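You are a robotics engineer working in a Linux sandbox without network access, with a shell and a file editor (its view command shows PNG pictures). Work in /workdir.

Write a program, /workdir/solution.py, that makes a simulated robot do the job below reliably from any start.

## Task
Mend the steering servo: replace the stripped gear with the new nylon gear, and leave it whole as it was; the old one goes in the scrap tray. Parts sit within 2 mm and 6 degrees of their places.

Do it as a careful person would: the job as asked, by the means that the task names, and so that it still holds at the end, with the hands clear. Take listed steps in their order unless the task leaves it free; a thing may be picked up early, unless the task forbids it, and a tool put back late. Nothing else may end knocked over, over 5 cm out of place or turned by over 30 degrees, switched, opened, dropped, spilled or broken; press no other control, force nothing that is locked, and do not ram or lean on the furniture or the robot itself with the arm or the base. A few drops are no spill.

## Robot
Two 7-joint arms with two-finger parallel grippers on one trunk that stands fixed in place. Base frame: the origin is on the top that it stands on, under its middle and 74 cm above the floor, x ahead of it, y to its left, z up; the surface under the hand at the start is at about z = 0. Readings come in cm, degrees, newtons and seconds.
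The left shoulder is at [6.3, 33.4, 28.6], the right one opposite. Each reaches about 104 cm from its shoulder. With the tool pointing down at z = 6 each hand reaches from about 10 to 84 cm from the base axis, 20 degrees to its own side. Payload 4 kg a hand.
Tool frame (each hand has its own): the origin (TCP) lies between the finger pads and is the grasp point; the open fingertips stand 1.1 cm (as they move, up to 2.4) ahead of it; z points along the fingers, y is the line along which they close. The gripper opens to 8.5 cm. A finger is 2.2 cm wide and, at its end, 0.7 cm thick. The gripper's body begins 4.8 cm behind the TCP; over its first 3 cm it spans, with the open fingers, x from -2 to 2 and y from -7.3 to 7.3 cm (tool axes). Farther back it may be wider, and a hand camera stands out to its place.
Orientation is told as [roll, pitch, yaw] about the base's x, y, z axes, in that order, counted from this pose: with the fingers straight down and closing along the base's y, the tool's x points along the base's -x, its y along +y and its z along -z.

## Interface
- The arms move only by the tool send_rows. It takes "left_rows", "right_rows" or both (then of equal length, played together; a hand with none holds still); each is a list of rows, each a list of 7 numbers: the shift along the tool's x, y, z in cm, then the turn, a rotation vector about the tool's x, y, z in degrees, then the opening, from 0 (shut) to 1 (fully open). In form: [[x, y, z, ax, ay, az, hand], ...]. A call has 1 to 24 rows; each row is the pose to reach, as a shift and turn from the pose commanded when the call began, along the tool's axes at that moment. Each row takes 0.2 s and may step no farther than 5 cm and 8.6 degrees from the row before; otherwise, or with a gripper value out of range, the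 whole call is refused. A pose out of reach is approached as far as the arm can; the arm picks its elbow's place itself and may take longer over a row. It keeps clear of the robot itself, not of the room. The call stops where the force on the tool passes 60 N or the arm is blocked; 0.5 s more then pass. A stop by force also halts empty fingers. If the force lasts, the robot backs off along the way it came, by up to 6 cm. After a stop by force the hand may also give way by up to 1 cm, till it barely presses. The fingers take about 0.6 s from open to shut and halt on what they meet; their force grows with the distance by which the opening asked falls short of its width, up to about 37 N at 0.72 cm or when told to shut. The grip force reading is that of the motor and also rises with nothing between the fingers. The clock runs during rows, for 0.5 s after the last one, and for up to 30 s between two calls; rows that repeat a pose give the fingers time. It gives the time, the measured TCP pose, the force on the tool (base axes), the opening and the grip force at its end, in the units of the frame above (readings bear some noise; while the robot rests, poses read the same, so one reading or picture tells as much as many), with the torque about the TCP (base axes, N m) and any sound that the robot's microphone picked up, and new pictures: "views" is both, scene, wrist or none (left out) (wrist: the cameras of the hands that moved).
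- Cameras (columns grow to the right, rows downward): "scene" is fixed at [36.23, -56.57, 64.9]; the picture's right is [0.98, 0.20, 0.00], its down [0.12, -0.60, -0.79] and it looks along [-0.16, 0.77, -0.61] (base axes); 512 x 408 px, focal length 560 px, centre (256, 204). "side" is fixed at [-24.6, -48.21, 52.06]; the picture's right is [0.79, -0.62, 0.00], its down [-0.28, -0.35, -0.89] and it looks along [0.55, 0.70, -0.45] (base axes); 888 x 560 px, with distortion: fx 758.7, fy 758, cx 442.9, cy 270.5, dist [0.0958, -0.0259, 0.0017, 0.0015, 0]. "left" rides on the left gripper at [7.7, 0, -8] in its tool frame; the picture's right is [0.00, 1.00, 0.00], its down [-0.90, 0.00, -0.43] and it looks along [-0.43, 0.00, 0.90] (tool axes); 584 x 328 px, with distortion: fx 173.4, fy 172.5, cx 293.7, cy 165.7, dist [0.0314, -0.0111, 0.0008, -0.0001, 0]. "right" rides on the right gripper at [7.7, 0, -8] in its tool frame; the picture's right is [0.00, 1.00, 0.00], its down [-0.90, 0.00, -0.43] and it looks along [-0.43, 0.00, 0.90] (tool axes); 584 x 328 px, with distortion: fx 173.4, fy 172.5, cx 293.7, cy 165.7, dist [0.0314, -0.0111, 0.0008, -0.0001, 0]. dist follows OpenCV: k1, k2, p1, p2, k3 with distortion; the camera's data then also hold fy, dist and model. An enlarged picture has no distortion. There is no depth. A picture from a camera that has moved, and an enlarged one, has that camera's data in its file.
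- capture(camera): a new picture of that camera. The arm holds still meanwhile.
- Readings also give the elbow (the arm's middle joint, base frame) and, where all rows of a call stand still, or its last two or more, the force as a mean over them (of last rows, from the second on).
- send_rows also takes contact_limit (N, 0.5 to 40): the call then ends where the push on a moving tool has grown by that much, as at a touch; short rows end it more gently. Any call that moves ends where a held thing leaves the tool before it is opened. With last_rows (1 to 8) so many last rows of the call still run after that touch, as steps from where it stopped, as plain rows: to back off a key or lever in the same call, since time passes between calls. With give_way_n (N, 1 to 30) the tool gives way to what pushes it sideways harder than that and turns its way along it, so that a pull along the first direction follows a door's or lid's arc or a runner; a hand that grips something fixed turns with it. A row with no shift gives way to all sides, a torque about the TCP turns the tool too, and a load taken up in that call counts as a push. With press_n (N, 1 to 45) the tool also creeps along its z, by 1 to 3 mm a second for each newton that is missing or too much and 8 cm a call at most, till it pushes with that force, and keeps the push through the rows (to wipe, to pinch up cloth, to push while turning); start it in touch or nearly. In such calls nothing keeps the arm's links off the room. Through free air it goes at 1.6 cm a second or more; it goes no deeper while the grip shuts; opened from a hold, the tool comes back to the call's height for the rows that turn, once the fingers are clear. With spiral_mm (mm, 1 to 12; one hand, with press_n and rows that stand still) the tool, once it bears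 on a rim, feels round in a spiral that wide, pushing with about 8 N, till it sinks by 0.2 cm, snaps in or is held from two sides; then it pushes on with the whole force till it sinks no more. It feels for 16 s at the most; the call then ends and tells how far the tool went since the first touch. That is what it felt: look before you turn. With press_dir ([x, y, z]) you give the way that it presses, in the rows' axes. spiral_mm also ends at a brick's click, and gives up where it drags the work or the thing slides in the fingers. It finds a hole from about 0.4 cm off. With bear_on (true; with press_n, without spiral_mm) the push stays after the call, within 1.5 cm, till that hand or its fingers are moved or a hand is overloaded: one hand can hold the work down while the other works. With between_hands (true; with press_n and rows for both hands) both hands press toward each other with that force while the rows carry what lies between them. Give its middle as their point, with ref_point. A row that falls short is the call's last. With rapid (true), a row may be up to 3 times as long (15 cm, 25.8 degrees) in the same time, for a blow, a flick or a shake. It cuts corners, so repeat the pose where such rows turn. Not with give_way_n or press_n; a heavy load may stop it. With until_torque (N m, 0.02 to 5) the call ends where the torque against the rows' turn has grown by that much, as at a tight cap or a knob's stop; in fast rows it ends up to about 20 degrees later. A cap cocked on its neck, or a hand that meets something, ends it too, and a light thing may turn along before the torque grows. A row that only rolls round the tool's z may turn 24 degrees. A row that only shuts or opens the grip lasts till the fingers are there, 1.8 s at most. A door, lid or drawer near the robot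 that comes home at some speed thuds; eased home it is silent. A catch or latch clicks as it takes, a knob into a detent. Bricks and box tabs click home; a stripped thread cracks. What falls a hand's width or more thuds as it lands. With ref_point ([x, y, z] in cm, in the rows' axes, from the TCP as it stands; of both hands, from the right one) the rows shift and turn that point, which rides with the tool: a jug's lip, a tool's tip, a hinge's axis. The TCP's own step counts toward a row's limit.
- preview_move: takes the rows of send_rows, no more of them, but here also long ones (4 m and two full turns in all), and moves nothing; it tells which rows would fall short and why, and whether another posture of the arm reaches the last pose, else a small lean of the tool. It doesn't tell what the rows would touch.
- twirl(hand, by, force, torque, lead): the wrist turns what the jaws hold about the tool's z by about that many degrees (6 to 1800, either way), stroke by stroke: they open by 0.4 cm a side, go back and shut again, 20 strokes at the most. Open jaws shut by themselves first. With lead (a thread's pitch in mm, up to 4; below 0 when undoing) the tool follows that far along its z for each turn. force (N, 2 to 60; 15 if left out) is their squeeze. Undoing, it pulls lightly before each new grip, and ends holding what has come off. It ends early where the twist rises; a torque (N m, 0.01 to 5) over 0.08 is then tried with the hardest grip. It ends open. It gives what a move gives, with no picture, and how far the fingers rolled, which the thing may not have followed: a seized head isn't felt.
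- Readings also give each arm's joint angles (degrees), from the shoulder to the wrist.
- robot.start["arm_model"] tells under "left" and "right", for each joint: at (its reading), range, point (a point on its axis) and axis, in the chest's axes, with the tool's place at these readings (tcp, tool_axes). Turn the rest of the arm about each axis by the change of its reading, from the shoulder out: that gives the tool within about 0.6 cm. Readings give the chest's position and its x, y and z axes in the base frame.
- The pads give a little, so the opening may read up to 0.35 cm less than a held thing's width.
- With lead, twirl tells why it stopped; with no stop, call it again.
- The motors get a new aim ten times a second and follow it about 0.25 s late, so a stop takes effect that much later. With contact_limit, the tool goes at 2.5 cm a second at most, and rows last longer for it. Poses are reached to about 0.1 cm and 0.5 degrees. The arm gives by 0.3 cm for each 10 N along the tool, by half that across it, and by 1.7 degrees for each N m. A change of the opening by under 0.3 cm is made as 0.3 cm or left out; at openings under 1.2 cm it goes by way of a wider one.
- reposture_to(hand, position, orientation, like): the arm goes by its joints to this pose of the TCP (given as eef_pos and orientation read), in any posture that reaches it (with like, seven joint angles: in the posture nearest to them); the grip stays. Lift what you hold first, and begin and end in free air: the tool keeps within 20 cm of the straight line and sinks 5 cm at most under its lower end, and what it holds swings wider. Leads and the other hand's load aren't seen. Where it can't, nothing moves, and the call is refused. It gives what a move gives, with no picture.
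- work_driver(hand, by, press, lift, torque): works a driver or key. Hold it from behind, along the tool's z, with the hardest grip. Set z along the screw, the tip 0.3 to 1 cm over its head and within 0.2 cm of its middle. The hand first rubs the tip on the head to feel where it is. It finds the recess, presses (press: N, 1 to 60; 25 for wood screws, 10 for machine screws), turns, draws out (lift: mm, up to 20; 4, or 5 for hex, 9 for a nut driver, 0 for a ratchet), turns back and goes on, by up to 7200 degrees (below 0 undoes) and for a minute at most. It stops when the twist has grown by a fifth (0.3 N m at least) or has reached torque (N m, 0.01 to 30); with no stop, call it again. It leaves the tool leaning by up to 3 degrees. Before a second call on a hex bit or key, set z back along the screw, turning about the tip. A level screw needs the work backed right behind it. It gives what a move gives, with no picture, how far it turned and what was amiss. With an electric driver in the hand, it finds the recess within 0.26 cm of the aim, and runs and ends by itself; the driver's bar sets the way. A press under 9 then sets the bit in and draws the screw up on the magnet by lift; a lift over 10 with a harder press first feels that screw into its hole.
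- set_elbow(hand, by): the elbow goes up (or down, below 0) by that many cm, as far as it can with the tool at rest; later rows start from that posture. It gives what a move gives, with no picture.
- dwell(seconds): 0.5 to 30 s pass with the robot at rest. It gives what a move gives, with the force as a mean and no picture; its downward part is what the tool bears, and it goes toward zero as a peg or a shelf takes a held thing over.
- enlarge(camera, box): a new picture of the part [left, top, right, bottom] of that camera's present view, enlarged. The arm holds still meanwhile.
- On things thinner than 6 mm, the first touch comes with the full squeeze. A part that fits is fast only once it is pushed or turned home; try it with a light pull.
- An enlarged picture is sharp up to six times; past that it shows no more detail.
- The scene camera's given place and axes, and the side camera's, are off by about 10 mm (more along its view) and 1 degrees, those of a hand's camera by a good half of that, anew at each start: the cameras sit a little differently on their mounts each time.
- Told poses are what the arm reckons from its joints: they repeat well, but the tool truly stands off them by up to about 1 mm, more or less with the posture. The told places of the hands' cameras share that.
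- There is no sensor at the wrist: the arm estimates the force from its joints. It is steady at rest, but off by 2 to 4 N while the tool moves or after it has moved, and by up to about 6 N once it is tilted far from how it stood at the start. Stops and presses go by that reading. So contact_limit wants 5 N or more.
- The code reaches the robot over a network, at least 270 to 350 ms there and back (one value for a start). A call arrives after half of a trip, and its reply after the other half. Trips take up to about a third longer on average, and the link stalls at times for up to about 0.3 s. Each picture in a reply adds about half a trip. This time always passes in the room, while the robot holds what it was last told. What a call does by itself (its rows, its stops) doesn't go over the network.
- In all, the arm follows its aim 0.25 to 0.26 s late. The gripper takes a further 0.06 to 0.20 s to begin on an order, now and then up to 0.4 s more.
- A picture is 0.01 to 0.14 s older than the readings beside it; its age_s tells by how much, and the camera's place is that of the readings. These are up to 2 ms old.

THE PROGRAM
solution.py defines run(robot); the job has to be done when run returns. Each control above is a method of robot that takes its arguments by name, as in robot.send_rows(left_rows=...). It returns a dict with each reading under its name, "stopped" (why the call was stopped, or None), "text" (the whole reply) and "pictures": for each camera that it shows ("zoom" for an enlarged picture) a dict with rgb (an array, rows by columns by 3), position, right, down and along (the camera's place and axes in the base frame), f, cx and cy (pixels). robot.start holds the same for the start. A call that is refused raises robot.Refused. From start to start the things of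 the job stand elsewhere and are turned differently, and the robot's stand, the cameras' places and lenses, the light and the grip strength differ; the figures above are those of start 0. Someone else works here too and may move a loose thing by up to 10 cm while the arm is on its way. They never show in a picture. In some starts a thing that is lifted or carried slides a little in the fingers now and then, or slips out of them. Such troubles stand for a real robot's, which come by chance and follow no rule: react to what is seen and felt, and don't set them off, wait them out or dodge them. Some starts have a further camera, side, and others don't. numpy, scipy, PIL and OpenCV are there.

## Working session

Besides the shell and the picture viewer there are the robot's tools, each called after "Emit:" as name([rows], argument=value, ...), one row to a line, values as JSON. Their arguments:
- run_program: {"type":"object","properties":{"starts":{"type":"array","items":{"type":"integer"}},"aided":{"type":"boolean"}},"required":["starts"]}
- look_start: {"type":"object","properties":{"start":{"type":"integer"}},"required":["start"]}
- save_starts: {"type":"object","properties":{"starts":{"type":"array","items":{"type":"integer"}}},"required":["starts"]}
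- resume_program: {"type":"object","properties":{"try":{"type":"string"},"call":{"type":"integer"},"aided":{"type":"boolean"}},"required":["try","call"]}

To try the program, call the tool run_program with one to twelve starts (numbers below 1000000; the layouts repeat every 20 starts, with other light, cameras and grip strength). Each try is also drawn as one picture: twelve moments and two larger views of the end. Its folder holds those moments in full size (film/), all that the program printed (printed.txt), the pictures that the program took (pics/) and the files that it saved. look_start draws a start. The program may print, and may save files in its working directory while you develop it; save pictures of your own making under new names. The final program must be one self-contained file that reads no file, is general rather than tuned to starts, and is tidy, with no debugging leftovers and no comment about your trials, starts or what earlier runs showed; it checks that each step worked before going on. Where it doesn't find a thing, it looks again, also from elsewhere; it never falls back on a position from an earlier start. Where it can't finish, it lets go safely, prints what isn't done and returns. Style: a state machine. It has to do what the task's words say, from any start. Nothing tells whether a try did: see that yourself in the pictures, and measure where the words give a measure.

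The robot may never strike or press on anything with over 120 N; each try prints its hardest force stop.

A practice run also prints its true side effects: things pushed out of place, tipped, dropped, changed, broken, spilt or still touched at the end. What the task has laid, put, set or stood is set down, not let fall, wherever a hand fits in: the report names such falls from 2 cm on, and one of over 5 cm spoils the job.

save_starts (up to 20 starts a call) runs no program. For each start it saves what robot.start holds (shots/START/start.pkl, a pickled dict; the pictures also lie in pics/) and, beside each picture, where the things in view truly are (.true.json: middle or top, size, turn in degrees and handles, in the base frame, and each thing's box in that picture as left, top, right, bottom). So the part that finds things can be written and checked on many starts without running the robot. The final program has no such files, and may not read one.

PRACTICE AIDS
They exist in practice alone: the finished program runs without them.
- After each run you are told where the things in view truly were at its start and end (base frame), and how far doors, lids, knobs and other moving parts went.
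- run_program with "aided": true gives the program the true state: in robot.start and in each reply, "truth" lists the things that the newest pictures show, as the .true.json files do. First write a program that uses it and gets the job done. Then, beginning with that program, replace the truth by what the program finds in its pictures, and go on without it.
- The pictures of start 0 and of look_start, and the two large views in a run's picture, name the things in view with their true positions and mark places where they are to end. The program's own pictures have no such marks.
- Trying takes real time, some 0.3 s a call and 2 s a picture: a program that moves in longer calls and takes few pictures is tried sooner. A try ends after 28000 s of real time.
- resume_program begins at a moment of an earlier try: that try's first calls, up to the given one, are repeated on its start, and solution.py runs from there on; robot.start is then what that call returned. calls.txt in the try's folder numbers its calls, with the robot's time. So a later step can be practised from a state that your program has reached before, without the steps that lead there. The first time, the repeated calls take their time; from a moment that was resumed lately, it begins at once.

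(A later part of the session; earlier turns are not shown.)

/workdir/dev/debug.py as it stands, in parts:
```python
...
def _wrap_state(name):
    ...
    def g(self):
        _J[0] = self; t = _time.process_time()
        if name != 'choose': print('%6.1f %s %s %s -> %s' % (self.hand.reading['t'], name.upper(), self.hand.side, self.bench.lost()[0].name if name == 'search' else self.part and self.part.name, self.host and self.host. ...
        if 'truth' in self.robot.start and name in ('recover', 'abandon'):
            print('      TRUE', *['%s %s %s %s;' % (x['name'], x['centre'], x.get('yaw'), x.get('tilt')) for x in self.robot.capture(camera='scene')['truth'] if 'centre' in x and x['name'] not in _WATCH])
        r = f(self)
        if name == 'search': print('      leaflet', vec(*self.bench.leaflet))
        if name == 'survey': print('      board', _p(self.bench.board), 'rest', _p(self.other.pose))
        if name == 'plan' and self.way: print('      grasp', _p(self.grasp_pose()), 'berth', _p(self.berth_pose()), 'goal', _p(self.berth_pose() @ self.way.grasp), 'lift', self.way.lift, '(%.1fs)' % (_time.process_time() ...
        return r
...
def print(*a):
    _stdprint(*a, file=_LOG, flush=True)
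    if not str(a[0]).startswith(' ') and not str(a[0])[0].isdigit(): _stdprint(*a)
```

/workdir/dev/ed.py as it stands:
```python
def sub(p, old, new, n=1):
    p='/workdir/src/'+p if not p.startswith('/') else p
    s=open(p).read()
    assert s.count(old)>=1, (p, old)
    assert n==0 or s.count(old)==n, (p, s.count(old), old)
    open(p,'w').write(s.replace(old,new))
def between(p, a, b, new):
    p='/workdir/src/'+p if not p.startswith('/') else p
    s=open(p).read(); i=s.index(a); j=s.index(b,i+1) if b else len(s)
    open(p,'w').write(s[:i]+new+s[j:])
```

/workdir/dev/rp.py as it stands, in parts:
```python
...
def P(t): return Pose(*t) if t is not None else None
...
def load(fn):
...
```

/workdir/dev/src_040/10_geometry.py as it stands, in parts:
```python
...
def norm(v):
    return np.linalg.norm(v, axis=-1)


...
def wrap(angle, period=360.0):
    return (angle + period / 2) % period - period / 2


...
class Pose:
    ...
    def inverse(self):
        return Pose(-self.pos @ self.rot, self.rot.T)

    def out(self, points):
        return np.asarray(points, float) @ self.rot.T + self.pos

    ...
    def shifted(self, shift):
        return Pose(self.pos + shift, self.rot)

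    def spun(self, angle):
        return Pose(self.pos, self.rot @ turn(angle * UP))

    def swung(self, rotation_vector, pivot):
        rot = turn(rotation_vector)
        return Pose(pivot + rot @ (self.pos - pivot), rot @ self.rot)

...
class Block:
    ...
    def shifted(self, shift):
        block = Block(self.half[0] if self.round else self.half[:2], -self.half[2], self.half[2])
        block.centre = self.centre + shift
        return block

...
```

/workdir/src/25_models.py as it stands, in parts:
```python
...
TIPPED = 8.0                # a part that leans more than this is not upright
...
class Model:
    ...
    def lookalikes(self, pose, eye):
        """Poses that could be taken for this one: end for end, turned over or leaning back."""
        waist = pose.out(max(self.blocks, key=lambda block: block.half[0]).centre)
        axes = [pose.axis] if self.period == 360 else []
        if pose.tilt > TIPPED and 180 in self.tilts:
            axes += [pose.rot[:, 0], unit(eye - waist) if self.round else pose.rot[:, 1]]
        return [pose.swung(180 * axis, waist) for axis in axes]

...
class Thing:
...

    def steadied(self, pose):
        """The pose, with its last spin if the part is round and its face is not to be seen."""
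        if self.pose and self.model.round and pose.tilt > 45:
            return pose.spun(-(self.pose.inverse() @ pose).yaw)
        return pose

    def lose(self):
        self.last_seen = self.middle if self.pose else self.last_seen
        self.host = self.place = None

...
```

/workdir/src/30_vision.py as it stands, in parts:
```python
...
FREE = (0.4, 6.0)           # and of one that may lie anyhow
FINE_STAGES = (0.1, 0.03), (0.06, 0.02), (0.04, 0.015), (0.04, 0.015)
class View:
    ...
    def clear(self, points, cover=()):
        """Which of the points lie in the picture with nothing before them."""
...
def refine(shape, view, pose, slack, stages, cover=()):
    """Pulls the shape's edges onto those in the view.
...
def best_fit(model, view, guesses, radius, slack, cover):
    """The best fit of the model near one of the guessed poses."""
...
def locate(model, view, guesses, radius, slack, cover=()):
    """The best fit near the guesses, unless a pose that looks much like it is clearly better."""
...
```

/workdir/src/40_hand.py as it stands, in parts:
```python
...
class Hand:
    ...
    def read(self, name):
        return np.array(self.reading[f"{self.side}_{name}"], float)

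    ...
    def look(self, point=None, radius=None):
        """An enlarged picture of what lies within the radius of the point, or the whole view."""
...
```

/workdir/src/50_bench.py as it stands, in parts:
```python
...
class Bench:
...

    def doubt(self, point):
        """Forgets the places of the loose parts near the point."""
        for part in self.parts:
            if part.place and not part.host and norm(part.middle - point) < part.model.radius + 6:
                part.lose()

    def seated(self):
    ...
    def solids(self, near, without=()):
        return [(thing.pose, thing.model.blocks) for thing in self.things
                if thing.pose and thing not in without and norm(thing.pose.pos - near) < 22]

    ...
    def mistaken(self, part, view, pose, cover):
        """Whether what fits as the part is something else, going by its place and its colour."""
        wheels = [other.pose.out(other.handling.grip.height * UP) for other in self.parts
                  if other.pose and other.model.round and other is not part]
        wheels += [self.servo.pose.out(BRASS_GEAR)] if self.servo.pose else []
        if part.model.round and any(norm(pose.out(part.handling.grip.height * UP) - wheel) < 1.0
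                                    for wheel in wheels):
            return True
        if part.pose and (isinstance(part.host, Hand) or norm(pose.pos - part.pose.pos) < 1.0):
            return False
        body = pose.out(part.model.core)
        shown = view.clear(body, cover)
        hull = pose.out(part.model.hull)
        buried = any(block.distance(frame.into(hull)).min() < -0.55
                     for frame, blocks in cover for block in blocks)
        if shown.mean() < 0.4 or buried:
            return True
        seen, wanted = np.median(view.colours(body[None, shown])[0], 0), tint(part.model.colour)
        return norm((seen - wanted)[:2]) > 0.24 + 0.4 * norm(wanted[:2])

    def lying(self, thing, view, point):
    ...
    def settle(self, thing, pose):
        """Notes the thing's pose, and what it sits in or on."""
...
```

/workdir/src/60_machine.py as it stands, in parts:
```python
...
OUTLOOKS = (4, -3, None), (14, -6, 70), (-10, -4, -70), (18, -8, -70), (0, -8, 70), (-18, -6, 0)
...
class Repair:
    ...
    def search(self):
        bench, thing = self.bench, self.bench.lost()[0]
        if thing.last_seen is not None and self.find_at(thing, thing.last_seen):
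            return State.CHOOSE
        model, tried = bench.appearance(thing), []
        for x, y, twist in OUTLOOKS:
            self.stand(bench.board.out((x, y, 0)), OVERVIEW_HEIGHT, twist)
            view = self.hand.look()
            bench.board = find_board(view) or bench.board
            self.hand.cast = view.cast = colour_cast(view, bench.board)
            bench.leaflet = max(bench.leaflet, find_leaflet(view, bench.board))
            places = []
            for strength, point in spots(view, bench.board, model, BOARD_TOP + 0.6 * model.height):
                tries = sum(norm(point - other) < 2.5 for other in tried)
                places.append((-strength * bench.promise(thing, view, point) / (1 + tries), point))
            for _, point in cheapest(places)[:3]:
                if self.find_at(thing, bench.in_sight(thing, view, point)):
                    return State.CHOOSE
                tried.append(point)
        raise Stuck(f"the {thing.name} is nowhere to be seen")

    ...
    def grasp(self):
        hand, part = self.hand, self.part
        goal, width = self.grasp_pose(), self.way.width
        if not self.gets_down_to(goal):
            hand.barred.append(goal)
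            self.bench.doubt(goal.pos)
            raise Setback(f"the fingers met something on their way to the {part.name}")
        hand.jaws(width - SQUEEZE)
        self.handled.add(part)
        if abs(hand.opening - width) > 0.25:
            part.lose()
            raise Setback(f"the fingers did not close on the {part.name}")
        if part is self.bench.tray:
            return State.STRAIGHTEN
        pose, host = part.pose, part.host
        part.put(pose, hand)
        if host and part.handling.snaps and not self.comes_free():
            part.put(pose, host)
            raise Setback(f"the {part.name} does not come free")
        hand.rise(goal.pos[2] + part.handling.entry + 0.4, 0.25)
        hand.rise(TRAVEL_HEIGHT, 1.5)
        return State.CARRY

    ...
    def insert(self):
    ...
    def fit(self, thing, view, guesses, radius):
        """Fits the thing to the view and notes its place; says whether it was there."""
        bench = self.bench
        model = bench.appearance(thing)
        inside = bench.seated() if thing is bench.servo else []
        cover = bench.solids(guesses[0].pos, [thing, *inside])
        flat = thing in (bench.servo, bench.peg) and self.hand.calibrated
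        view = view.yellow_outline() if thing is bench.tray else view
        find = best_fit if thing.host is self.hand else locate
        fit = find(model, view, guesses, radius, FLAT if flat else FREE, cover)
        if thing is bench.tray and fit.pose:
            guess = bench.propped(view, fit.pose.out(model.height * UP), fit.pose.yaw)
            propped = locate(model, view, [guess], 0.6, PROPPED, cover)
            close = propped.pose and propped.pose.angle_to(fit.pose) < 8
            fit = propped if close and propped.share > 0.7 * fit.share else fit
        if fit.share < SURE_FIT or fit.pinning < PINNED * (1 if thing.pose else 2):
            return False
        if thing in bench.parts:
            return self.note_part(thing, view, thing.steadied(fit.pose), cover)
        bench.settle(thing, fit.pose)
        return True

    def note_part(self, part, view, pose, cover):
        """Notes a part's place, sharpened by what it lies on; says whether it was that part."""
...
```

```bash
cd /workdir && cat > /tmp/t6.py <<'E'
import os; os.environ['OMP_NUM_THREADS']='1'; os.environ['OPENBLAS_NUM_THREADS']='1'
import sys; sys.path.insert(0,'/workdir/dev')
from rp import *
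cv2.setNumThreads(1)
from multiprocessing import Pool
def one(fn):
    d=pickle.load(open(fn,'rb'))
    if d['name'] not in ('nylon gear','output gear','stripped gear','servo horn','gear cover') or d['share']<0.42: return
    r=P(d['result'])
    if r.tilt>8: return
    d=load(fn); part=d['thing']; model=part.model
    pose=d['result']; waist = pose.out(max(model.blocks, key=lambda block: block.half[0]).centre)
    mine=refine(model.detail,d['view'],pose,FREE,FINE_STAGES[-1:],d['cover'])
    t=time.time()
    th=best_fit(model,d['view'],[pose.swung(180*pose.rot[:,0],waist)],1.0,FREE,d['cover'])
    return fn[14:-4],d['name'],'H' if d['held']==d['name'] else 'S' if d['name'] in d['seated'] else '-',len(d['guesses']),mine.share,th.share,mine.evidence,th.evidence,time.time()-t
files=[f for p in ('031_start14','040_start146','042_start1[01]') for f in sorted(glob.glob('/workdir/runs/%s*/L*.pkl'%p))]
R=[r for r in Pool(os.cpu_count()).map(one,files,8) if r]
R.sort(key=lambda r:r[6]-r[7])
print(len(R), np.mean([r[-1] for r in R]))
for r in R[:50]: print('%s %s %s n%d mine %.2f flipped %.2f ev %d %d %.1fs'%r)
E
time python /tmp/t6.py
```

```text
579 0.93368607316816
040_start146/L052 nylon gear - n1 mine 0.68 flipped 0.93 ev 98 190 0.2s
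040_start146/L055 nylon gear - n1 mine 0.68 flipped 0.93 ev 98 190 0.2s
040_start146/L060 nylon gear H n1 mine 0.58 flipped 0.87 ev 39 130 0.2s
040_start146/L058 nylon gear - n1 mine 0.68 flipped 0.92 ev 98 188 0.2s
040_start146/L063 nylon gear H n1 mine 0.57 flipped 0.85 ev 37 127 0.2s
040_start146/L050 nylon gear - n1 mine 0.68 flipped 0.92 ev 98 186 0.2s
040_start146/L057 nylon gear - n1 mine 0.66 flipped 0.89 ev 87 172 0.2s
040_start146/L064 nylon gear H n1 mine 0.56 flipped 0.82 ev 32 116 0.2s
040_start146/L051 nylon gear - n1 mine 0.69 flipped 0.92 ev 102 185 0.2s
040_start146/L067 nylon gear S n1 mine 0.67 flipped 0.89 ev 91 173 0.2s
040_start146/L049 nylon gear - n1 mine 0.70 flipped 0.91 ev 103 183 0.2s
040_start146/L054 nylon gear - n1 mine 0.70 flipped 0.92 ev 107 187 0.2s
040_start146/L061 nylon gear H n1 mine 0.60 flipped 0.86 ev 49 129 0.2s
040_start146/L065 nylon gear H n1 mine 0.58 flipped 0.83 ev 42 121 0.2s
040_start146/L053 nylon gear - n1 mine 0.68 flipped 0.89 ev 96 174 0.2s
040_start146/L056 nylon gear - n1 mine 0.69 flipped 0.90 ev 100 178 0.2s
040_start146/L048 nylon gear - n62 mine 0.70 flipped 0.86 ev 104 161 0.2s
042_start118/L055 nylon gear - n62 mine 0.81 flipped 0.86 ev 79 81 0.1s
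042_start118/L050 nylon gear - n62 mine 0.78 flipped 0.80 ev 54 54 0.1s
042_start118/L034 output gear - n47 mine 0.66 flipped 0.66 ev 76 74 0.2s
042_start117/L037 output gear - n1 mine 0.81 flipped 0.75 ev 155 123 0.2s
031_start148/L090 gear cover S n1 mine 0.79 flipped 0.56 ev 72 37 2.9s
042_start117/L062 output gear - n1 mine 0.82 flipped 0.75 ev 161 122 0.2s
042_start116/L094 gear cover S n1 mine 0.85 flipped 0.58 ev 84 43 2.7s
042_start118/L020 nylon gear - n62 mine 0.83 flipped 0.77 ev 165 121 0.2s
031_start149/L101 gear cover S n1 mine 0.85 flipped 0.57 ev 87 41 2.7s
031_start144/L057 output gear - n1 mine 0.86 flipped 0.77 ev 179 131 0.2s
040_start146/L078 output gear H n1 mine 0.66 flipped 0.53 ev 70 20 0.8s
042_start113/L041 stripped gear S n1 mine 0.64 flipped 0.54 ev 76 26 0.7s
042_start116/L056 nylon gear S n1 mine 0.81 flipped 0.73 ev 156 106 0.2s
031_start149/L089 gear cover S n1 mine 0.83 flipped 0.56 ev 83 32 2.8s
031_start145/L037 output gear H n1 mine 0.73 flipped 0.59 ev 96 44 0.2s
031_start149/L036 output gear H n1 mine 0.76 flipped 0.61 ev 102 50 0.2s
031_start145/L020 nylon gear - n62 mine 0.86 flipped 0.78 ev 179 125 0.2s
031_start146/L039 stripped gear S n1 mine 0.63 flipped 0.51 ev 70 16 0.9s
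031_start144/L039 stripped gear S n1 mine 0.63 flipped 0.51 ev 69 14 0.9s
031_start147/L036 stripped gear S n1 mine 0.64 flipped 0.52 ev 74 18 0.8s
031_start149/L053 nylon gear - n1 mine 0.86 flipped 0.77 ev 180 124 0.2s
040_start146/L036 stripped gear S n1 mine 0.63 flipped 0.51 ev 72 16 0.9s
040_start146/L038 stripped gear S n1 mine 0.64 flipped 0.53 ev 78 22 0.9s
042_start113/L043 stripped gear S n1 mine 0.65 flipped 0.53 ev 80 24 0.7s
042_start116/L036 output gear H n1 mine 0.81 flipped 0.66 ev 121 64 0.2s
042_start100/L073 nylon gear H n1 mine 0.75 flipped 0.62 ev 109 51 0.2s
042_start113/L055 nylon gear - n1 mine 0.80 flipped 0.70 ev 154 96 0.2s
031_start144/L062 output gear H n1 mine 0.74 flipped 0.58 ev 98 39 0.2s
031_start148/L062 output gear - n1 mine 0.86 flipped 0.74 ev 179 120 0.2s
042_start100/L036 output gear H n1 mine 0.76 flipped 0.59 ev 103 44 0.2s
042_start117/L118 gear cover S n1 mine 0.89 flipped 0.57 ev 95 36 2.1s
031_start144/L041 stripped gear S n1 mine 0.64 flipped 0.51 ev 75 15 0.9s
031_start144/L056 nylon gear S n1 mine 0.85 flipped 0.75 ev 172 112 0.2s
real	4m36.032s
user	8m57.139s
sys	0m5.116s
```

```bash
cd /workdir && python - <<'E'
import sys; sys.path.insert(0,'/workdir/dev')
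from ed import *
sub('25_models.py','''        if pose.tilt > TIPPED and 180 in self.tilts:''','''        if 180 in self.tilts and (self.round or pose.tilt > TIPPED):''')
sub('50_bench.py','''    def doubt(self, point):
        """Forgets the places of the loose parts near the point."""
        for part in self.parts:
            if part.place and not part.host and norm(part.middle - point) < part.model.radius + 6:
                part.lose()
''','''    def doubt(self, point, gap):
        """Forgets the places of the loose parts that come so near to the point."""
        for part in self.parts:
            if part.place and not part.host and norm(part.middle - point) < part.model.radius + gap:
                part.lose()
''')
sub('60_machine.py','self.bench.doubt(goal.pos)','self.bench.doubt(goal.pos, 6.0)')
sub('60_machine.py','''        for x, y, twist in OUTLOOKS:
''','''        for count, (x, y, twist) in enumerate(OUTLOOKS):
            if count == len(OUTLOOKS) // 2:     # it may lie where another is believed to be
                bench.doubt(bench.board.pos, np.inf)
                tried.clear()
''')
sub('50_bench.py','''        return norm((seen - wanted)[:2]) > 0.24 + 0.4 * norm(wanted[:2])
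''','''        off_colour = norm((seen - wanted)[:2]) > 0.24 + 0.4 * norm(wanted[:2])
        return off_colour or self.outdone(part, view, pose)

    def outdone(self, part, view, pose):
        """Whether the other pale gear, if it is loose too, fits clearly better at that place."""
        other = {self.nylon: self.output, self.output: self.nylon}.get(part)
        if not other or other.host:
            return False
        cover = self.solids(pose.pos, [part, other])
        rival = pose.shifted((part.handling.grip.height - other.handling.grip.height) * pose.axis)
        return (locate(other.model, view, [rival], 0.6, FREE, cover).share
                > best_fit(part.model, view, [pose], 0.6, FREE, cover).share + 0.1)
''')
E
awk 'length>100' src/*.py; grep -n -B22 -A22 "beside its seat" runs/042_start123/log.txt | cut -c1-200 | grep -v elbow
```

```text
161-      L053 n=1 share 0.95 [20.51  4.18  1.16] yaw -2.6 tilt 0.1 (0.2s)
162-      L054 n=1 share 0.96 [20.52  4.13  1.09] yaw -2.9 tilt 0.1 (0.2s)
163- 285.9 GRASP right nylon gear -> servo
164-      send {'contact_limit': 6.0} at [20.78  3.84  3.7 ] err [-0.02 -0.01 -0.01] F [ 0.  -0.6  1.6] w 3.41 
165- 297.0 CARRY right nylon gear -> servo
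166-      L055 n=1 share 0.68 [27.16 -4.26  1.1 ] yaw -136.8 tilt 0.0 (0.2s)
167-      L056 n=1 share 0.78 [27.25 -4.25 11.54] yaw -99.1 tilt 2.0 (0.2s)
168-         nylon gear in hand: [-0.44  0.02 -2.43] yaw 37.7 tilt 2.2 [ 2.18 -0.15  0.  ]
169- 300.4 PLAN right nylon gear -> servo
170-      grasp [26.93 -4.54 13.97] yaw -136.8 tilt 0.2 berth [27.16 -4.26  5.5 ] yaw -93.3 tilt 0.0 goal [26.92 -4.65  7.93] yaw -131.0 tilt 2.2 lift 0.6 (0.1s)
171- 300.4 CARRY right nylon gear -> servo
172-      L057 n=1 share 0.70 [27.15 -4.24  1.1 ] yaw -136.8 tilt 0.0 (0.2s)
173-      L058 n=1 share 0.80 [27.19 -4.24 11.55] yaw -93.2 tilt 0.3 (0.2s)
174-         nylon gear in hand: [-0.45  0.04 -2.41] yaw 37.7 tilt 2.3 [ 2.29 -0.21  0.  ]
175- 303.5 ALIGN right nylon gear -> servo
176-      L059 n=1 share 0.75 [27.15 -4.21  7.86] yaw -93.3 tilt 0.2 (0.2s)
177-         nylon gear in hand: [-0.45  0.04 -2.4 ] yaw 37.7 tilt 2.2 [ 2.17 -0.2   0.  ]
178- 308.5 INSERT right nylon gear -> servo
179-      send {'contact_limit': 6.0} at [26.87 -4.6   8.47] err [-0.03  0.01  0.01] F [ 2.4 -0.8  0. ] w 2.24 
180- 312.3 VERIFY right nylon gear -> servo
181-      L060 n=1 share 0.77 [27.11 -4.24  6.09] yaw -108.5 tilt 0.7 (0.2s)
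182-         nylon gear in hand: [-0.42  0.04 -2.38] yaw 22.5 tilt 2.2 [ 2.05 -0.93  0.  ]
183:VERIFY: the nylon gear came down beside its seat
184- 312.3 RECOVER right nylon gear -> servo
185-      TRUE steering servo [27.1, -4.3, 4.2] -137.0 0; brass gear [28.3, -3.1, 6.0] -137.0 0; nylon gear [27.1, -4.3, 6.9] -2.0 1; output gear [16.8, -5.7, 3.3] -124.0 0; gear cover [18.6, -13.8, 2
186- 316.9 PLAN right nylon gear -> servo
187-      grasp [26.92 -4.58 13.99] yaw -131.0 tilt 2.3 berth [27.15 -4.24  5.5 ] yaw -123.3 tilt 0.0 goal [26.79 -4.53  7.87] yaw -145.7 tilt 2.2 lift 0.6 (0.1s)
188- 316.9 CARRY right nylon gear -> servo
189-      L061 n=1 share 0.64 [27.15 -4.26  1.1 ] yaw -136.8 tilt 0.0 (0.2s)
190-      L062 n=1 share 0.77 [27.25 -4.23 11.6 ] yaw -123.2 tilt 0.2 (0.2s)
191-         nylon gear in hand: [-0.42  0.01 -2.41] yaw 22.5 tilt 2.1 [ 1.91 -0.8   0.  ]
192- 319.1 ALIGN right nylon gear -> servo
193-      L063 n=1 share 0.79 [27.12 -4.26  7.79] yaw -123.1 tilt 0.2 (0.2s)
194-         nylon gear in hand: [-0.46  0.   -2.37] yaw 22.5 tilt 2.1 [ 1.94 -0.86  0.  ]
195- 324.0 INSERT right nylon gear -> servo
196-      send {'contact_limit': 6.0} at [26.8  -4.57  8.43] err [ 0.02  0.03 -0.02] F [2.  0.1 1.5] w 2.24 
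197- 327.9 VERIFY right nylon gear -> servo
198-      L064 n=1 share 0.79 [27.16 -4.23  6.09] yaw -123.5 tilt 0.2 (0.2s)
199-         nylon gear in hand: [-0.46 -0.   -2.35] yaw 22.6 tilt 2.3 [ 2.08 -0.95  0.  ]
200- 327.9 RELEASE right nylon gear -> servo
201-      L065 n=1 share 0.68 [27.15 -4.27  1.1 ] yaw -136.9 tilt 0.0 (0.2s)
202-      L066 n=1 share 0.87 [27.19 -4.23  5.52] yaw -119.0 tilt 0.2 (0.2s)
203-         nylon gear in servo: [-0.05 -0.    4.4 ] yaw 17.8 tilt 0.0 
204- 333.7 PLAN right output gear -> servo
205-      grasp [16.59 -6.03  4.67] yaw -123.6 tilt 0.0 berth [25.91 -5.43  5.5 ] yaw -133.1 tilt 0.0 goal [25.62 -5.7   8.57] yaw -136.9 tilt 0.0 lift 0.0 (1.1s)
```

```bash
cd /workdir && grep -n -A45 -m1 "INSPECT right" runs/042_start117/log.txt | cut -c1-200 | grep -v elbow;  grep -n -B8 -A3 "slid in" runs/042_start117/log.txt | cut -c1-200 | grep -v elbow
```

```text
313: 590.3 INSPECT right None -> None
314-      L103 n=60 share 0.82 [15.36 -8.91  0.89] yaw -3.7 tilt 12.6 (0.2s)
315-      L104 n=1 share 0.77 [15.23 -9.03  0.55] yaw -5.2 tilt 8.6 (0.1s)
316-      L105 n=1 share 0.04 [15.95 -9.21  1.3 ] yaw 94.6 tilt 8.1 (0.4s)
317-      L106 n=124 share 0.24 [13.6  -8.71  0.82] yaw -2.1 tilt 1.9 (0.5s)
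318-INSPECT: the stripped gear is not where it was
319- 597.5 RECOVER right None -> None
320-      TRUE steering servo [33.4, 8.4, 4.2] -87.0 0; nylon gear [33.4, 8.4, 6.3] -56.0 0; gear cover [33.4, 8.6, 6.5] -87.0 0; blue servo horn [33.5, 6.7, 8.5] -87.0 0; stripped gear [13.6, -8.8, 1
321- 597.5 SEARCH right stripped gear -> None
322-      L107 n=124 share 0.63 [13.64 -8.7   0.75] yaw 3.1 tilt 8.4 (1.9s)
323-         stripped gear in scrap tray: [-1.52  0.24  0.64] yaw 8.3 tilt 0.6 
324-      leaflet [14.67  0.06]
325- 603.3 INSPECT right None -> None
326-      L108 n=60 share 0.70 [15.26 -9.04  0.54] yaw 174.9 tilt 9.0 (0.2s)
327-      L109 n=1 share 0.71 [15.25 -9.04  0.52] yaw 174.8 tilt 8.6 (0.1s)
328-      L110 n=1 share 0.03 [17.65 -9.38  1.39] yaw -168.9 tilt 9.6 (0.4s)
329-      L111 n=124 share 0.10 [ 18.48 -11.89   1.26] yaw -137.1 tilt 88.5 (0.7s)
330-INSPECT: the stripped gear is not where it was
331- 608.6 RECOVER right None -> None
332-      TRUE steering servo [33.4, 8.4, 4.2] -87.0 0; nylon gear [33.4, 8.4, 6.3] -56.0 0; gear cover [33.4, 8.6, 6.5] -87.0 0; blue servo horn [33.5, 6.7, 8.5] -87.0 0; stripped gear [13.6, -8.8, 1
333- 608.6 SEARCH right stripped gear -> None
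334-      L112 n=124 share 0.32 [13.98 -8.4   0.41] yaw -46.4 tilt 26.7 (1.6s)
335-      L113 n=124 share 0.60 [13.68 -8.71  0.74] yaw 3.2 tilt 8.9 (1.5s)
336-         stripped gear in scrap tray: [ 1.52 -0.25  0.67] yaw -171.6 tilt 0.4 
337-      leaflet [14.75  0.06]
338- 624.7 INSPECT right None -> None
339-      L114 n=60 share 0.71 [15.23 -9.05  0.54] yaw 174.8 tilt 8.8 (0.2s)
340-      L115 n=1 share 0.72 [15.23 -9.05  0.53] yaw 174.8 tilt 8.6 (0.1s)
341-      L116 n=1 share 0.64 [13.64 -8.73  0.77] yaw 3.2 tilt 8.9 (1.2s)
342-         stripped gear in scrap tray: [ 1.53 -0.23  0.66] yaw -171.6 tilt 0.3 
343-      L117 n=1 share 0.74 [33.38  8.5   1.1 ] yaw -87.6 tilt 0.0 (0.2s)
344-      L118 n=1 share 0.88 [33.39  8.69  5.22] yaw -87.4 tilt 0.9 (0.1s)
345-         gear cover in servo: [-0.18 -0.02  4.08] yaw 0.0 tilt 0.0 
346-      L119 n=1 share 0.93 [33.46  6.76  7.84] yaw -87.1 tilt 0.1 (0.1s)
347-         servo horn in servo: [1.71 0.   6.79] yaw 0.4 tilt 0.0 
348- 635.4 WITHDRAW right None -> None
349- 639.4 REPORT right None -> None
350-The servo is mended.
237- 435.5 GRASP right gear cover -> None
238-      send {'contact_limit': 6.0} at [31.07 -3.38  5.83] err [ 0.04 -0.03 -0.01] F [-0.5  0.8  1.4] w 4.6 
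239- 452.6 CARRY right gear cover -> None
240-      L081 n=1 share 0.30 [32.81 -6.45 15.54] yaw 119.4 tilt 0.5 (1.3s)
241-      L082 n=77 share 0.26 [31.67 -4.94 16.23] yaw 125.9 tilt 37.2 (1.5s)
242- 457.4 ALIGN right gear cover -> None
243-      L083 n=1 share 0.65 [29.82 -1.1   3.93] yaw 119.8 tilt 2.5 (1.5s)
244-         gear cover in hand: [-1.16  0.08 -5.33] yaw -179.6 tilt 49.2 [  2.17 -49.15   0.  ]
245:ALIGN: the gear cover slid in the fingers
246- 463.7 RECOVER right gear cover -> None
247-      TRUE steering servo [33.4, 8.4, 4.2] -87.0 0; brass gear [33.3, 10.0, 6.0] -87.0 0; nylon gear [33.4, 8.3, 6.3] -56.0 0; output gear [33.5, 6.6, 7.1] -87.0 0; gear cover [29.8, -1.2, 5.1] 12
248- 470.2 PLAN right gear cover -> None
```

```bash
cd /workdir && python - <<'E'
import sys; sys.path.insert(0,'/workdir/dev')
from ed import *
between('25_models.py','    def steadied(self, pose):','    def lose(self):','''    def steadied(self, pose):
        """The pose, spun back toward the last one as far as that makes no odds to its look."""
        spin = (self.pose.inverse() @ pose).yaw if self.pose else 0.0
        if self.model.period == 180:
            return pose.spun(wrap(spin, 180) - spin)
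        return pose.spun(-spin) if self.model.round and pose.tilt > 45 else pose

''')
sub('60_machine.py','''        if thing in bench.parts:
            return self.note_part(thing, view, thing.steadied(fit.pose), cover)
        bench.settle(thing, fit.pose)
''','''        pose = thing.steadied(fit.pose)
        if thing in bench.parts:
            return self.note_part(thing, view, pose, cover)
        bench.settle(thing, pose)
''')
s=open('/workdir/dev/debug.py').read()
s=s.replace("name in ('recover', 'abandon')","name in ('recover', 'abandon', 'report')")
s=s.replace("""        r = f(self)
""","""        r = f(self)
        if 'truth' in self.robot.start and name == 'release' and self.part.name == 'nylon gear' and self.host:
            print('NYLON', *['%s %s' % (x['centre'], x.get('tilt')) for x in self.robot.capture(camera='right')['truth'] if x['name'] == 'nylon gear'])
""")
open('/workdir/dev/debug.py','w').write(s)
E
./build.sh drop 1,2,2,4 && awk 'length>100' src/*.py
```

```text
2158 solution.py
```

Emit:
run_program(starts=[118,146,101,102,104,105,106,108,110,111], aided=true)

```text
start 118: the program ran to its end; ended at 451 s after 287 calls; force stops 0; side effects: none; picture: runs/043_start118/film.png
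truly, at the start (base frame, cm): steering servo middle [24.7, 5.5, 4.2], turned -82.0 degrees; nylon gear middle [25.4, -5.6, 1.9], turned 79.0 degrees; gear cover middle [24.7, 5.7, 6.5], turned -82.0 degrees; blue servo horn middle [24.9, 3.8, 8.5], turned -82.0 degrees; scrap tray top [13.1, -12.7, 1.2], turned -160.0 degrees; leaflet middle [54.5, 2.7, 13.3], turned -90.0 degrees; repair board middle [26.6, 0.9, 1.4], turned -97.0 degrees; scrap tray middle [12.9, -12.7, 2.0], turned -160.0 degrees; teal club t-shirt middle [28.1, 50.2, 4.3], its own corners (two of the hem, then the upper outer ends) [[27.5, 62.7, 0.9], [29.7, 48.2, 0.2], [17.6, 59.9, 0.3], [34.4, 58.4, 0.1]], the middle of its top edge [25.3, 37.2, 1.1], 13% lying open
truly, at the end (base frame, cm): steering servo middle [24.7, 5.5, 4.2], turned -82.0 degrees; nylon gear middle [24.7, 5.5, 6.3], turned 99.0 degrees; gear cover middle [24.7, 5.7, 6.5], turned -82.0 degrees; blue servo horn middle [25.0, 3.9, 8.5], turned -81.0 degrees; stripped gear middle [10.4, -10.8, 1.6], turned -89.0 degrees; scrap tray top [11.5, -11.2, 1.0], turned 178.0 degrees; repair board middle [26.6, 0.9, 1.4], turned -97.0 degrees; scrap tray middle [11.4, -11.2, 1.9], turned 178.0 degrees; leaflet middle [54.5, 2.7, 13.3], turned -90.0 degrees; teal club t-shirt middle [28.1, 50.2, 4.3], its own corners (two of the hem, then the upper outer ends) [[27.5, 62.7, 0.9], [29.7, 48.2, 0.2], [17.6, 59.9, 0.3], [34.4, 58.4, 0.1]], the middle of its top edge [25.3, 37.2, 1.1], 13% lying open
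DROP ('output gear', 'peg')
CARRY: the output gear left the fingers
NYLON [24.7, 5.5, 6.3] 0
The servo is mended.

start 146: the program ran to its end; ended at 562 s after 339 calls; force stops 0; side effects: none; picture: runs/043_start146/film.png
truly, at the start (base frame, cm): steering servo middle [35.4, 12.7, 4.2], turned 176.0 degrees; nylon gear middle [23.7, 8.1, 1.9], turned -51.0 degrees; gear cover middle [35.6, 12.7, 6.5], turned 176.0 degrees; blue servo horn middle [33.7, 12.8, 8.5], turned 176.0 degrees; scrap tray top [14.4, -2.4, 1.5], turned 70.0 degrees; leaflet middle [50.0, -7.8, 13.3], turned -129.0 degrees; teal club t-shirt middle [69.5, 43.9, 4.3], its own corners (two of the hem, then the upper outer ends) [[77.9, 53.2, 0.9], [69.2, 41.3, 0.2], [69.0, 58.2, 0.3], [79.7, 45.3, 0.1]], the middle of its top edge [58.3, 36.7, 1.1], 13% lying open; repair board middle [31.7, 10.0, 1.4], turned -129.0 degrees; scrap tray middle [14.4, -2.4, 2.4], turned 70.0 degrees
truly, at the end (base frame, cm): steering servo middle [35.4, 12.7, 4.2], turned 176.0 degrees; nylon gear middle [35.4, 12.7, 6.3], turned -94.0 degrees; gear cover middle [35.6, 12.7, 6.5], turned 176.0 degrees; blue servo horn middle [33.7, 12.9, 8.5], turned 176.0 degrees; stripped gear middle [14.4, -2.4, 2.3], turned 160.0 degrees; scrap tray top [14.4, -2.4, 1.5], turned 70.0 degrees; repair board middle [31.7, 10.1, 1.4], turned -129.0 degrees; leaflet middle [50.0, -7.8, 13.3], turned -129.0 degrees; scrap tray middle [14.4, -2.4, 2.4], turned 70.0 degrees
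NYLON [35.3, 12.7, 6.3] 0
DROP ('output gear', 'servo')
CARRY: the output gear left the fingers
The servo is mended.

start 101: the program ran to its end; ended at 358 s after 217 calls; force stops 0; side effects: none; picture: runs/043_start101/film.png
truly, at the start (base frame, cm): steering servo middle [35.2, 24.0, 4.2], turned -164.0 degrees; nylon gear middle [20.5, 1.9, 1.9], turned 172.0 degrees; gear cover middle [35.4, 24.0, 6.5], turned -164.0 degrees; blue servo horn middle [33.6, 23.5, 8.5], turned -164.0 degrees; scrap tray top [7.1, 8.2, 1.5], turned -55.0 degrees; leaflet middle [44.6, 1.8, 13.3], turned -137.0 degrees; repair board middle [26.2, 16.6, 1.4], turned -132.0 degrees; scrap tray middle [7.1, 8.2, 2.4], turned -55.0 degrees; teal club t-shirt middle [62.4, 51.0, 4.3], its own corners (two of the hem, then the upper outer ends) [[70.8, 60.3, 0.9], [62.2, 48.4, 0.2], [61.9, 65.3, 0.3], [72.7, 52.3, 0.1]], the middle of its top edge [51.2, 43.8, 1.1], 13% lying open
truly, at the end (base frame, cm): steering servo middle [35.1, 23.8, 4.2], turned -164.0 degrees; brass gear middle [36.8, 24.2, 6.0], turned -164.0 degrees; nylon gear middle [24.7, 7.8, 1.9], turned -70.0 degrees; output gear middle [20.5, 13.6, 2.1], turned 65.0 degrees; gear cover middle [26.2, 11.7, 2.4], turned -160.0 degrees; blue servo horn middle [23.0, 22.4, 1.8], turned -160.0 degrees; stripped gear middle [7.2, 8.1, 2.3], turned -140.0 degrees; scrap tray top [7.1, 8.2, 1.5], turned -55.0 degrees
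CARRY: something slipped out of the right hand
DROP ('nylon gear', 'servo')
CARRY: the nylon gear left the fingers
PLAN: there is no way to move the nylon gear
Not done: the nylon gear is not in the servo; the output gear is not in the servo; the gear cover is not in the servo; the servo horn is not in the servo

start 102: the program ran to its end; ended at 535 s after 311 calls; force stops 0; side effects: none; picture: runs/043_start102/film.png
truly, at the start (base frame, cm): steering servo middle [39.9, 14.8, 4.2], turned -132.0 degrees; nylon gear middle [30.4, 4.8, 1.9], turned 139.0 degrees; gear cover middle [40.0, 14.9, 6.5], turned -132.0 degrees; blue servo horn middle [38.7, 13.5, 8.5], turned -132.0 degrees; scrap tray top [23.0, -3.4, 1.5], turned -162.0 degrees; leaflet middle [49.5, -11.4, 13.3], turned -137.0 degrees; scrap tray middle [23.0, -3.4, 2.4], turned -162.0 degrees; repair board middle [36.0, 10.3, 1.4], turned -129.0 degrees; teal club t-shirt middle [69.5, 43.9, 4.3], its own corners (two of the hem, then the upper outer ends) [[77.9, 53.2, 0.9], [69.2, 41.3, 0.2], [69.0, 58.2, 0.3], [79.7, 45.3, 0.1]], the middle of its top edge [58.3, 36.7, 1.1], 13% lying open
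truly, at the end (base frame, cm): steering servo middle [39.9, 14.7, 4.2], turned -133.0 degrees; nylon gear middle [39.9, 14.7, 6.3], turned 144.0 degrees; gear cover middle [40.1, 14.8, 6.5], turned -133.0 degrees; blue servo horn middle [38.8, 13.4, 8.5], turned -132.0 degrees; stripped gear middle [23.1, -3.5, 2.3], turned -80.0 degrees; scrap tray top [23.0, -3.4, 1.5], turned -162.0 degrees; repair board middle [36.0, 10.3, 1.4], turned -129.0 degrees; leaflet middle [49.5, -11.4, 13.3], turned -137.0 degrees; scrap tray middle [23.0, -3.4, 2.4], turned -162.0 degrees
NYLON [39.9, 14.7, 6.3] 0
DROP ('output gear', 'servo')
CARRY: the output gear left the fingers
The servo is mended.

start 104: the program ran to its end; ended at 494 s after 315 calls; force stops 0; side effects: none; picture: runs/043_start104/film.png
truly, at the start (base frame, cm): steering servo middle [21.1, 9.0, 4.2], turned -152.0 degrees; nylon gear middle [11.9, -18.3, 1.9], turned 42.0 degrees; gear cover middle [21.3, 9.1, 6.5], turned -152.0 degrees; blue servo horn middle [19.6, 8.2, 8.5], turned -152.0 degrees; scrap tray top [24.1, -15.0, 1.5], turned -92.0 degrees; leaflet middle [47.7, 6.7, 13.3], turned -87.0 degrees; scrap tray middle [24.1, -15.0, 2.4], turned -92.0 degrees; repair board middle [20.2, 1.2, 1.4], turned -92.0 degrees
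truly, at the end (base frame, cm): steering servo middle [21.2, 8.9, 4.2], turned -151.0 degrees; nylon gear middle [21.2, 8.9, 6.3], turned 29.0 degrees; gear cover middle [21.4, 9.0, 6.5], turned -151.0 degrees; blue servo horn middle [19.7, 8.1, 8.5], turned -151.0 degrees; stripped gear middle [24.1, -15.0, 2.3], turned 161.0 degrees; scrap tray top [24.1, -15.0, 1.5], turned -92.0 degrees; repair board middle [20.2, 1.2, 1.4], turned -92.0 degrees; leaflet middle [47.7, 6.7, 13.3], turned -87.0 degrees; scrap tray middle [24.1, -15.0, 2.4], turned -92.0 degrees; teal club t-shirt middle [23.1, 55.2, 4.3], its own corners (two of the hem, then the upper outer ends) [[22.5, 67.7, 0.9], [24.7, 53.2, 0.2], [12.6, 64.9, 0.3], [29.4, 63.4, 0.1]], the middle of its top edge [20.3, 42.2, 1.1], 13% lying open
DROP ('nylon gear', 'servo')
CARRY: the nylon gear left the fingers
NYLON [21.1, 8.8, 6.3] 0
The servo is mended.

start 105: the program ran to its end; ended at 552 s after 324 calls; force stops 0; side effects: none; picture: runs/043_start105/film.png
truly, at the start (base frame, cm): steering servo middle [32.1, 7.8, 4.2], turned -143.0 degrees; nylon gear middle [24.7, 12.2, 1.9], turned -45.0 degrees; gear cover middle [32.3, 8.0, 6.5], turned -143.0 degrees; blue servo horn middle [30.8, 6.8, 8.5], turned -143.0 degrees; scrap tray top [22.9, -4.1, 1.5], turned -66.0 degrees; leaflet middle [45.9, -8.2, 13.3], turned -133.0 degrees; teal club t-shirt middle [62.4, 43.9, 4.3], its own corners (two of the hem, then the upper outer ends) [[70.8, 53.2, 0.9], [62.2, 41.3, 0.2], [61.9, 58.2, 0.3], [72.7, 45.3, 0.1]], the middle of its top edge [51.2, 36.7, 1.1], 13% lying open; scrap tray middle [22.9, -4.1, 2.4], turned -66.0 degrees; repair board middle [29.4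, 9.3, 1.4], turned -137.0 degrees
truly, at the end (base frame, cm): steering servo middle [32.1, 7.7, 4.2], turned -141.0 degrees; nylon gear middle [32.1, 7.7, 6.3], turned -24.0 degrees; gear cover middle [32.3, 7.8, 6.5], turned -141.0 degrees; blue servo horn middle [30.8, 6.7, 8.5], turned -141.0 degrees; stripped gear middle [23.0, -4.2, 2.3], turned -160.0 degrees; scrap tray top [22.9, -4.1, 1.5], turned -66.0 degrees; repair board middle [29.4, 9.3, 1.4], turned -137.0 degrees; leaflet middle [45.9, -8.2, 13.3], turned -133.0 degrees; scrap tray middle [22.9, -4.1, 2.4], turned -66.0 degrees
DROP ('output gear', 'peg')
CARRY: the output gear left the fingers
NYLON [32.1, 7.7, 6.3] 0
The servo is mended.

start 106: the program ran to its end; ended at 594 s after 347 calls; force stops 0; side effects: none; picture: runs/043_start106/film.png
truly, at the start (base frame, cm): steering servo middle [35.4, 12.7, 4.2], turned 176.0 degrees; nylon gear middle [23.7, 8.1, 1.9], turned -51.0 degrees; gear cover middle [35.6, 12.7, 6.5], turned 176.0 degrees; blue servo horn middle [33.7, 12.8, 8.5], turned 176.0 degrees; scrap tray top [14.4, -2.4, 1.5], turned 70.0 degrees; leaflet middle [50.0, -7.8, 13.3], turned -129.0 degrees; repair board middle [31.7, 10.0, 1.4], turned -129.0 degrees; teal club t-shirt middle [69.5, 43.9, 4.3], its own corners (two of the hem, then the upper outer ends) [[77.9, 53.2, 0.9], [69.2, 41.3, 0.2], [69.0, 58.2, 0.3], [79.7, 45.3, 0.1]], the middle of its top edge [58.3, 36.7, 1.1], 13% lying open; scrap tray middle [14.4, -2.4, 2.4], turned 70.0 degrees
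truly, at the end (base frame, cm): steering servo middle [35.4, 12.7, 4.2], turned 176.0 degrees; nylon gear middle [35.4, 12.7, 6.3], turned 116.0 degrees; gear cover middle [35.6, 12.7, 6.5], turned 176.0 degrees; blue servo horn middle [33.8, 12.8, 8.5], turned 176.0 degrees; stripped gear middle [14.3, -2.4, 2.3], turned 159.0 degrees; scrap tray top [14.4, -2.4, 1.5], turned 70.0 degrees; repair board middle [31.7, 10.1, 1.4], turned -129.0 degrees; leaflet middle [50.0, -7.8, 13.3], turned -129.0 degrees; scrap tray middle [14.4, -2.4, 2.4], turned 70.0 degrees
DROP ('nylon gear', 'servo')
CARRY: the nylon gear left the fingers
GRASP: the fingers met something on their way to the nylon gear
NYLON [35.4, 12.7, 6.3] 0
The servo is mended.

start 108: the program ran to its end; ended at 494 s after 298 calls; force stops 0; side effects: none; picture: runs/043_start108/film.png
truly, at the start (base frame, cm): steering servo middle [33.5, 20.2, 4.2], turned -138.0 degrees; nylon gear middle [19.6, 5.9, 0.9], turned -162.0 degrees; gear cover middle [33.6, 20.3, 6.5], turned -138.0 degrees; blue servo horn middle [32.2, 19.1, 8.5], turned -138.0 degrees; scrap tray top [33.0, 6.5, 1.5], turned -172.0 degrees; scrap tray middle [33.0, 6.5, 2.4], turned -172.0 degrees; repair board middle [31.4, 11.6, 1.4], turned -102.0 degrees; leaflet middle [58.4, 16.7, 13.3], turned -92.0 degrees; teal club t-shirt middle [33.2, 65.2, 4.3], its own corners (two of the hem, then the upper outer ends) [[32.5, 77.7, 0.9], [34.8, 63.2, 0.2], [22.6, 74.9, 0.3], [39.4, 73.4, 0.1]], the middle of its top edge [30.3, 52.2, 1.1], 13% lying open
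truly, at the end (base frame, cm): steering servo middle [33.5, 20.2, 4.2], turned -138.0 degrees; nylon gear middle [33.5, 20.2, 6.3], turned -108.0 degrees; gear cover middle [33.6, 20.4, 6.5], turned -138.0 degrees; blue servo horn middle [32.3, 19.1, 8.5], turned -138.0 degrees; stripped gear middle [33.0, 6.5, 2.3], turned -80.0 degrees; scrap tray top [33.0, 6.5, 1.5], turned -172.0 degrees; repair board middle [31.5, 11.6, 1.4], turned -102.0 degrees; scrap tray middle [33.0, 6.5, 2.4], turned -172.0 degrees; leaflet middle [58.4, 16.7, 13.3], turned -92.0 degrees
DROP ('nylon gear', 'servo')
CARRY: the nylon gear left the fingers
NYLON [33.5, 20.2, 6.3] 0
The servo is mended.

start 110: the program ran to its end; ended at 670 s after 363 calls; force stops 0; side effects: none; picture: runs/043_start110/film.png
truly, at the start (base frame, cm): steering servo middle [40.3, 17.1, 4.2], turned -137.0 degrees; nylon gear middle [16.8, -2.7, 1.9], turned -78.0 degrees; gear cover middle [40.5, 17.2, 6.5], turned -137.0 degrees; blue servo horn middle [39.1, 15.9, 8.5], turned -137.0 degrees; scrap tray top [35.8, -0.1, 1.5], turned -34.0 degrees; leaflet middle [49.4, -10.7, 13.3], turned -134.0 degrees; scrap tray middle [35.8, -0.1, 2.4], turned -34.0 degrees; repair board middle [34.8, 7.8, 1.4], turned -134.0 degrees; teal club t-shirt middle [69.5, 43.9, 4.3], its own corners (two of the hem, then the upper outer ends) [[77.9, 53.2, 0.9], [69.2, 41.3, 0.2], [69.0, 58.2, 0.3], [79.7, 45.3, 0.1]], the middle of its top edge [58.3, 36.7, 1.1], 13% lying open
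truly, at the end (base frame, cm): steering servo middle [40.4, 17.0, 4.2], turned -137.0 degrees; nylon gear middle [40.4, 17.0, 6.3], turned -107.0 degrees; gear cover middle [40.6, 17.1, 6.5], turned -137.0 degrees; blue servo horn middle [39.2, 15.8, 8.5], turned -47.0 degrees; stripped gear middle [35.9, 0.1, 2.3], turned -120.0 degrees; scrap tray top [35.8, -0.1, 1.5], turned -34.0 degrees; repair board middle [34.8, 7.8, 1.4], turned -134.0 degrees; scrap tray middle [35.8, -0.1, 2.4], turned -34.0 degrees; leaflet middle [49.4, -10.7, 13.3], turned -134.0 degrees
NYLON [40.3, 17.0, 6.3] 0
DROP ('output gear', 'servo')
CARRY: the output gear left the fingers
GRASP: the fingers met something on their way to the servo horn
The servo is mended.

start 111: the program ran to its end; ended at 497 s after 303 calls; force stops 0; side effects: none; picture: runs/043_start111/film.png
truly, at the start (base frame, cm): steering servo middle [35.3, 10.5, 4.2], turned -126.0 degrees; nylon gear middle [44.6, 8.3, 1.9], turned -176.0 degrees; gear cover middle [35.4, 10.7, 6.5], turned -126.0 degrees; blue servo horn middle [34.3, 9.1, 8.5], turned -126.0 degrees; scrap tray top [27.2, -5.1, 1.5], turned 39.0 degrees; leaflet middle [49.6, -11.3, 13.3], turned -136.0 degrees; scrap tray middle [27.2, -5.1, 2.4], turned 39.0 degrees; repair board middle [33.9, 9.1, 1.4], turned -128.0 degrees; teal club t-shirt middle [69.5, 43.9, 4.3], its own corners (two of the hem, then the upper outer ends) [[77.9, 53.2, 0.9], [69.2, 41.3, 0.2], [69.0, 58.2, 0.3], [79.7, 45.3, 0.1]], the middle of its top edge [58.3, 36.7, 1.1], 13% lying open
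truly, at the end (base frame, cm): steering servo middle [35.2, 10.5, 4.2], turned -126.0 degrees; nylon gear middle [35.2, 10.5, 6.3], turned 24.0 degrees; gear cover middle [35.3, 10.7, 6.5], turned -126.0 degrees; blue servo horn middle [34.2, 9.2, 8.5], turned -126.0 degrees; stripped gear middle [27.3, -5.0, 2.3], turned -60.0 degrees; scrap tray top [27.2, -5.0, 1.5], turned 39.0 degrees; repair board middle [33.9, 9.1, 1.4], turned -128.0 degrees; scrap tray middle [27.2, -5.0, 2.4], turned 39.0 degrees; leaflet middle [49.6, -11.3, 13.3], turned -136.0 degrees
DROP ('nylon gear', 'servo')
CARRY: the nylon gear left the fingers
NYLON [35.2, 10.5, 6.3] 0
The servo is mended.
```

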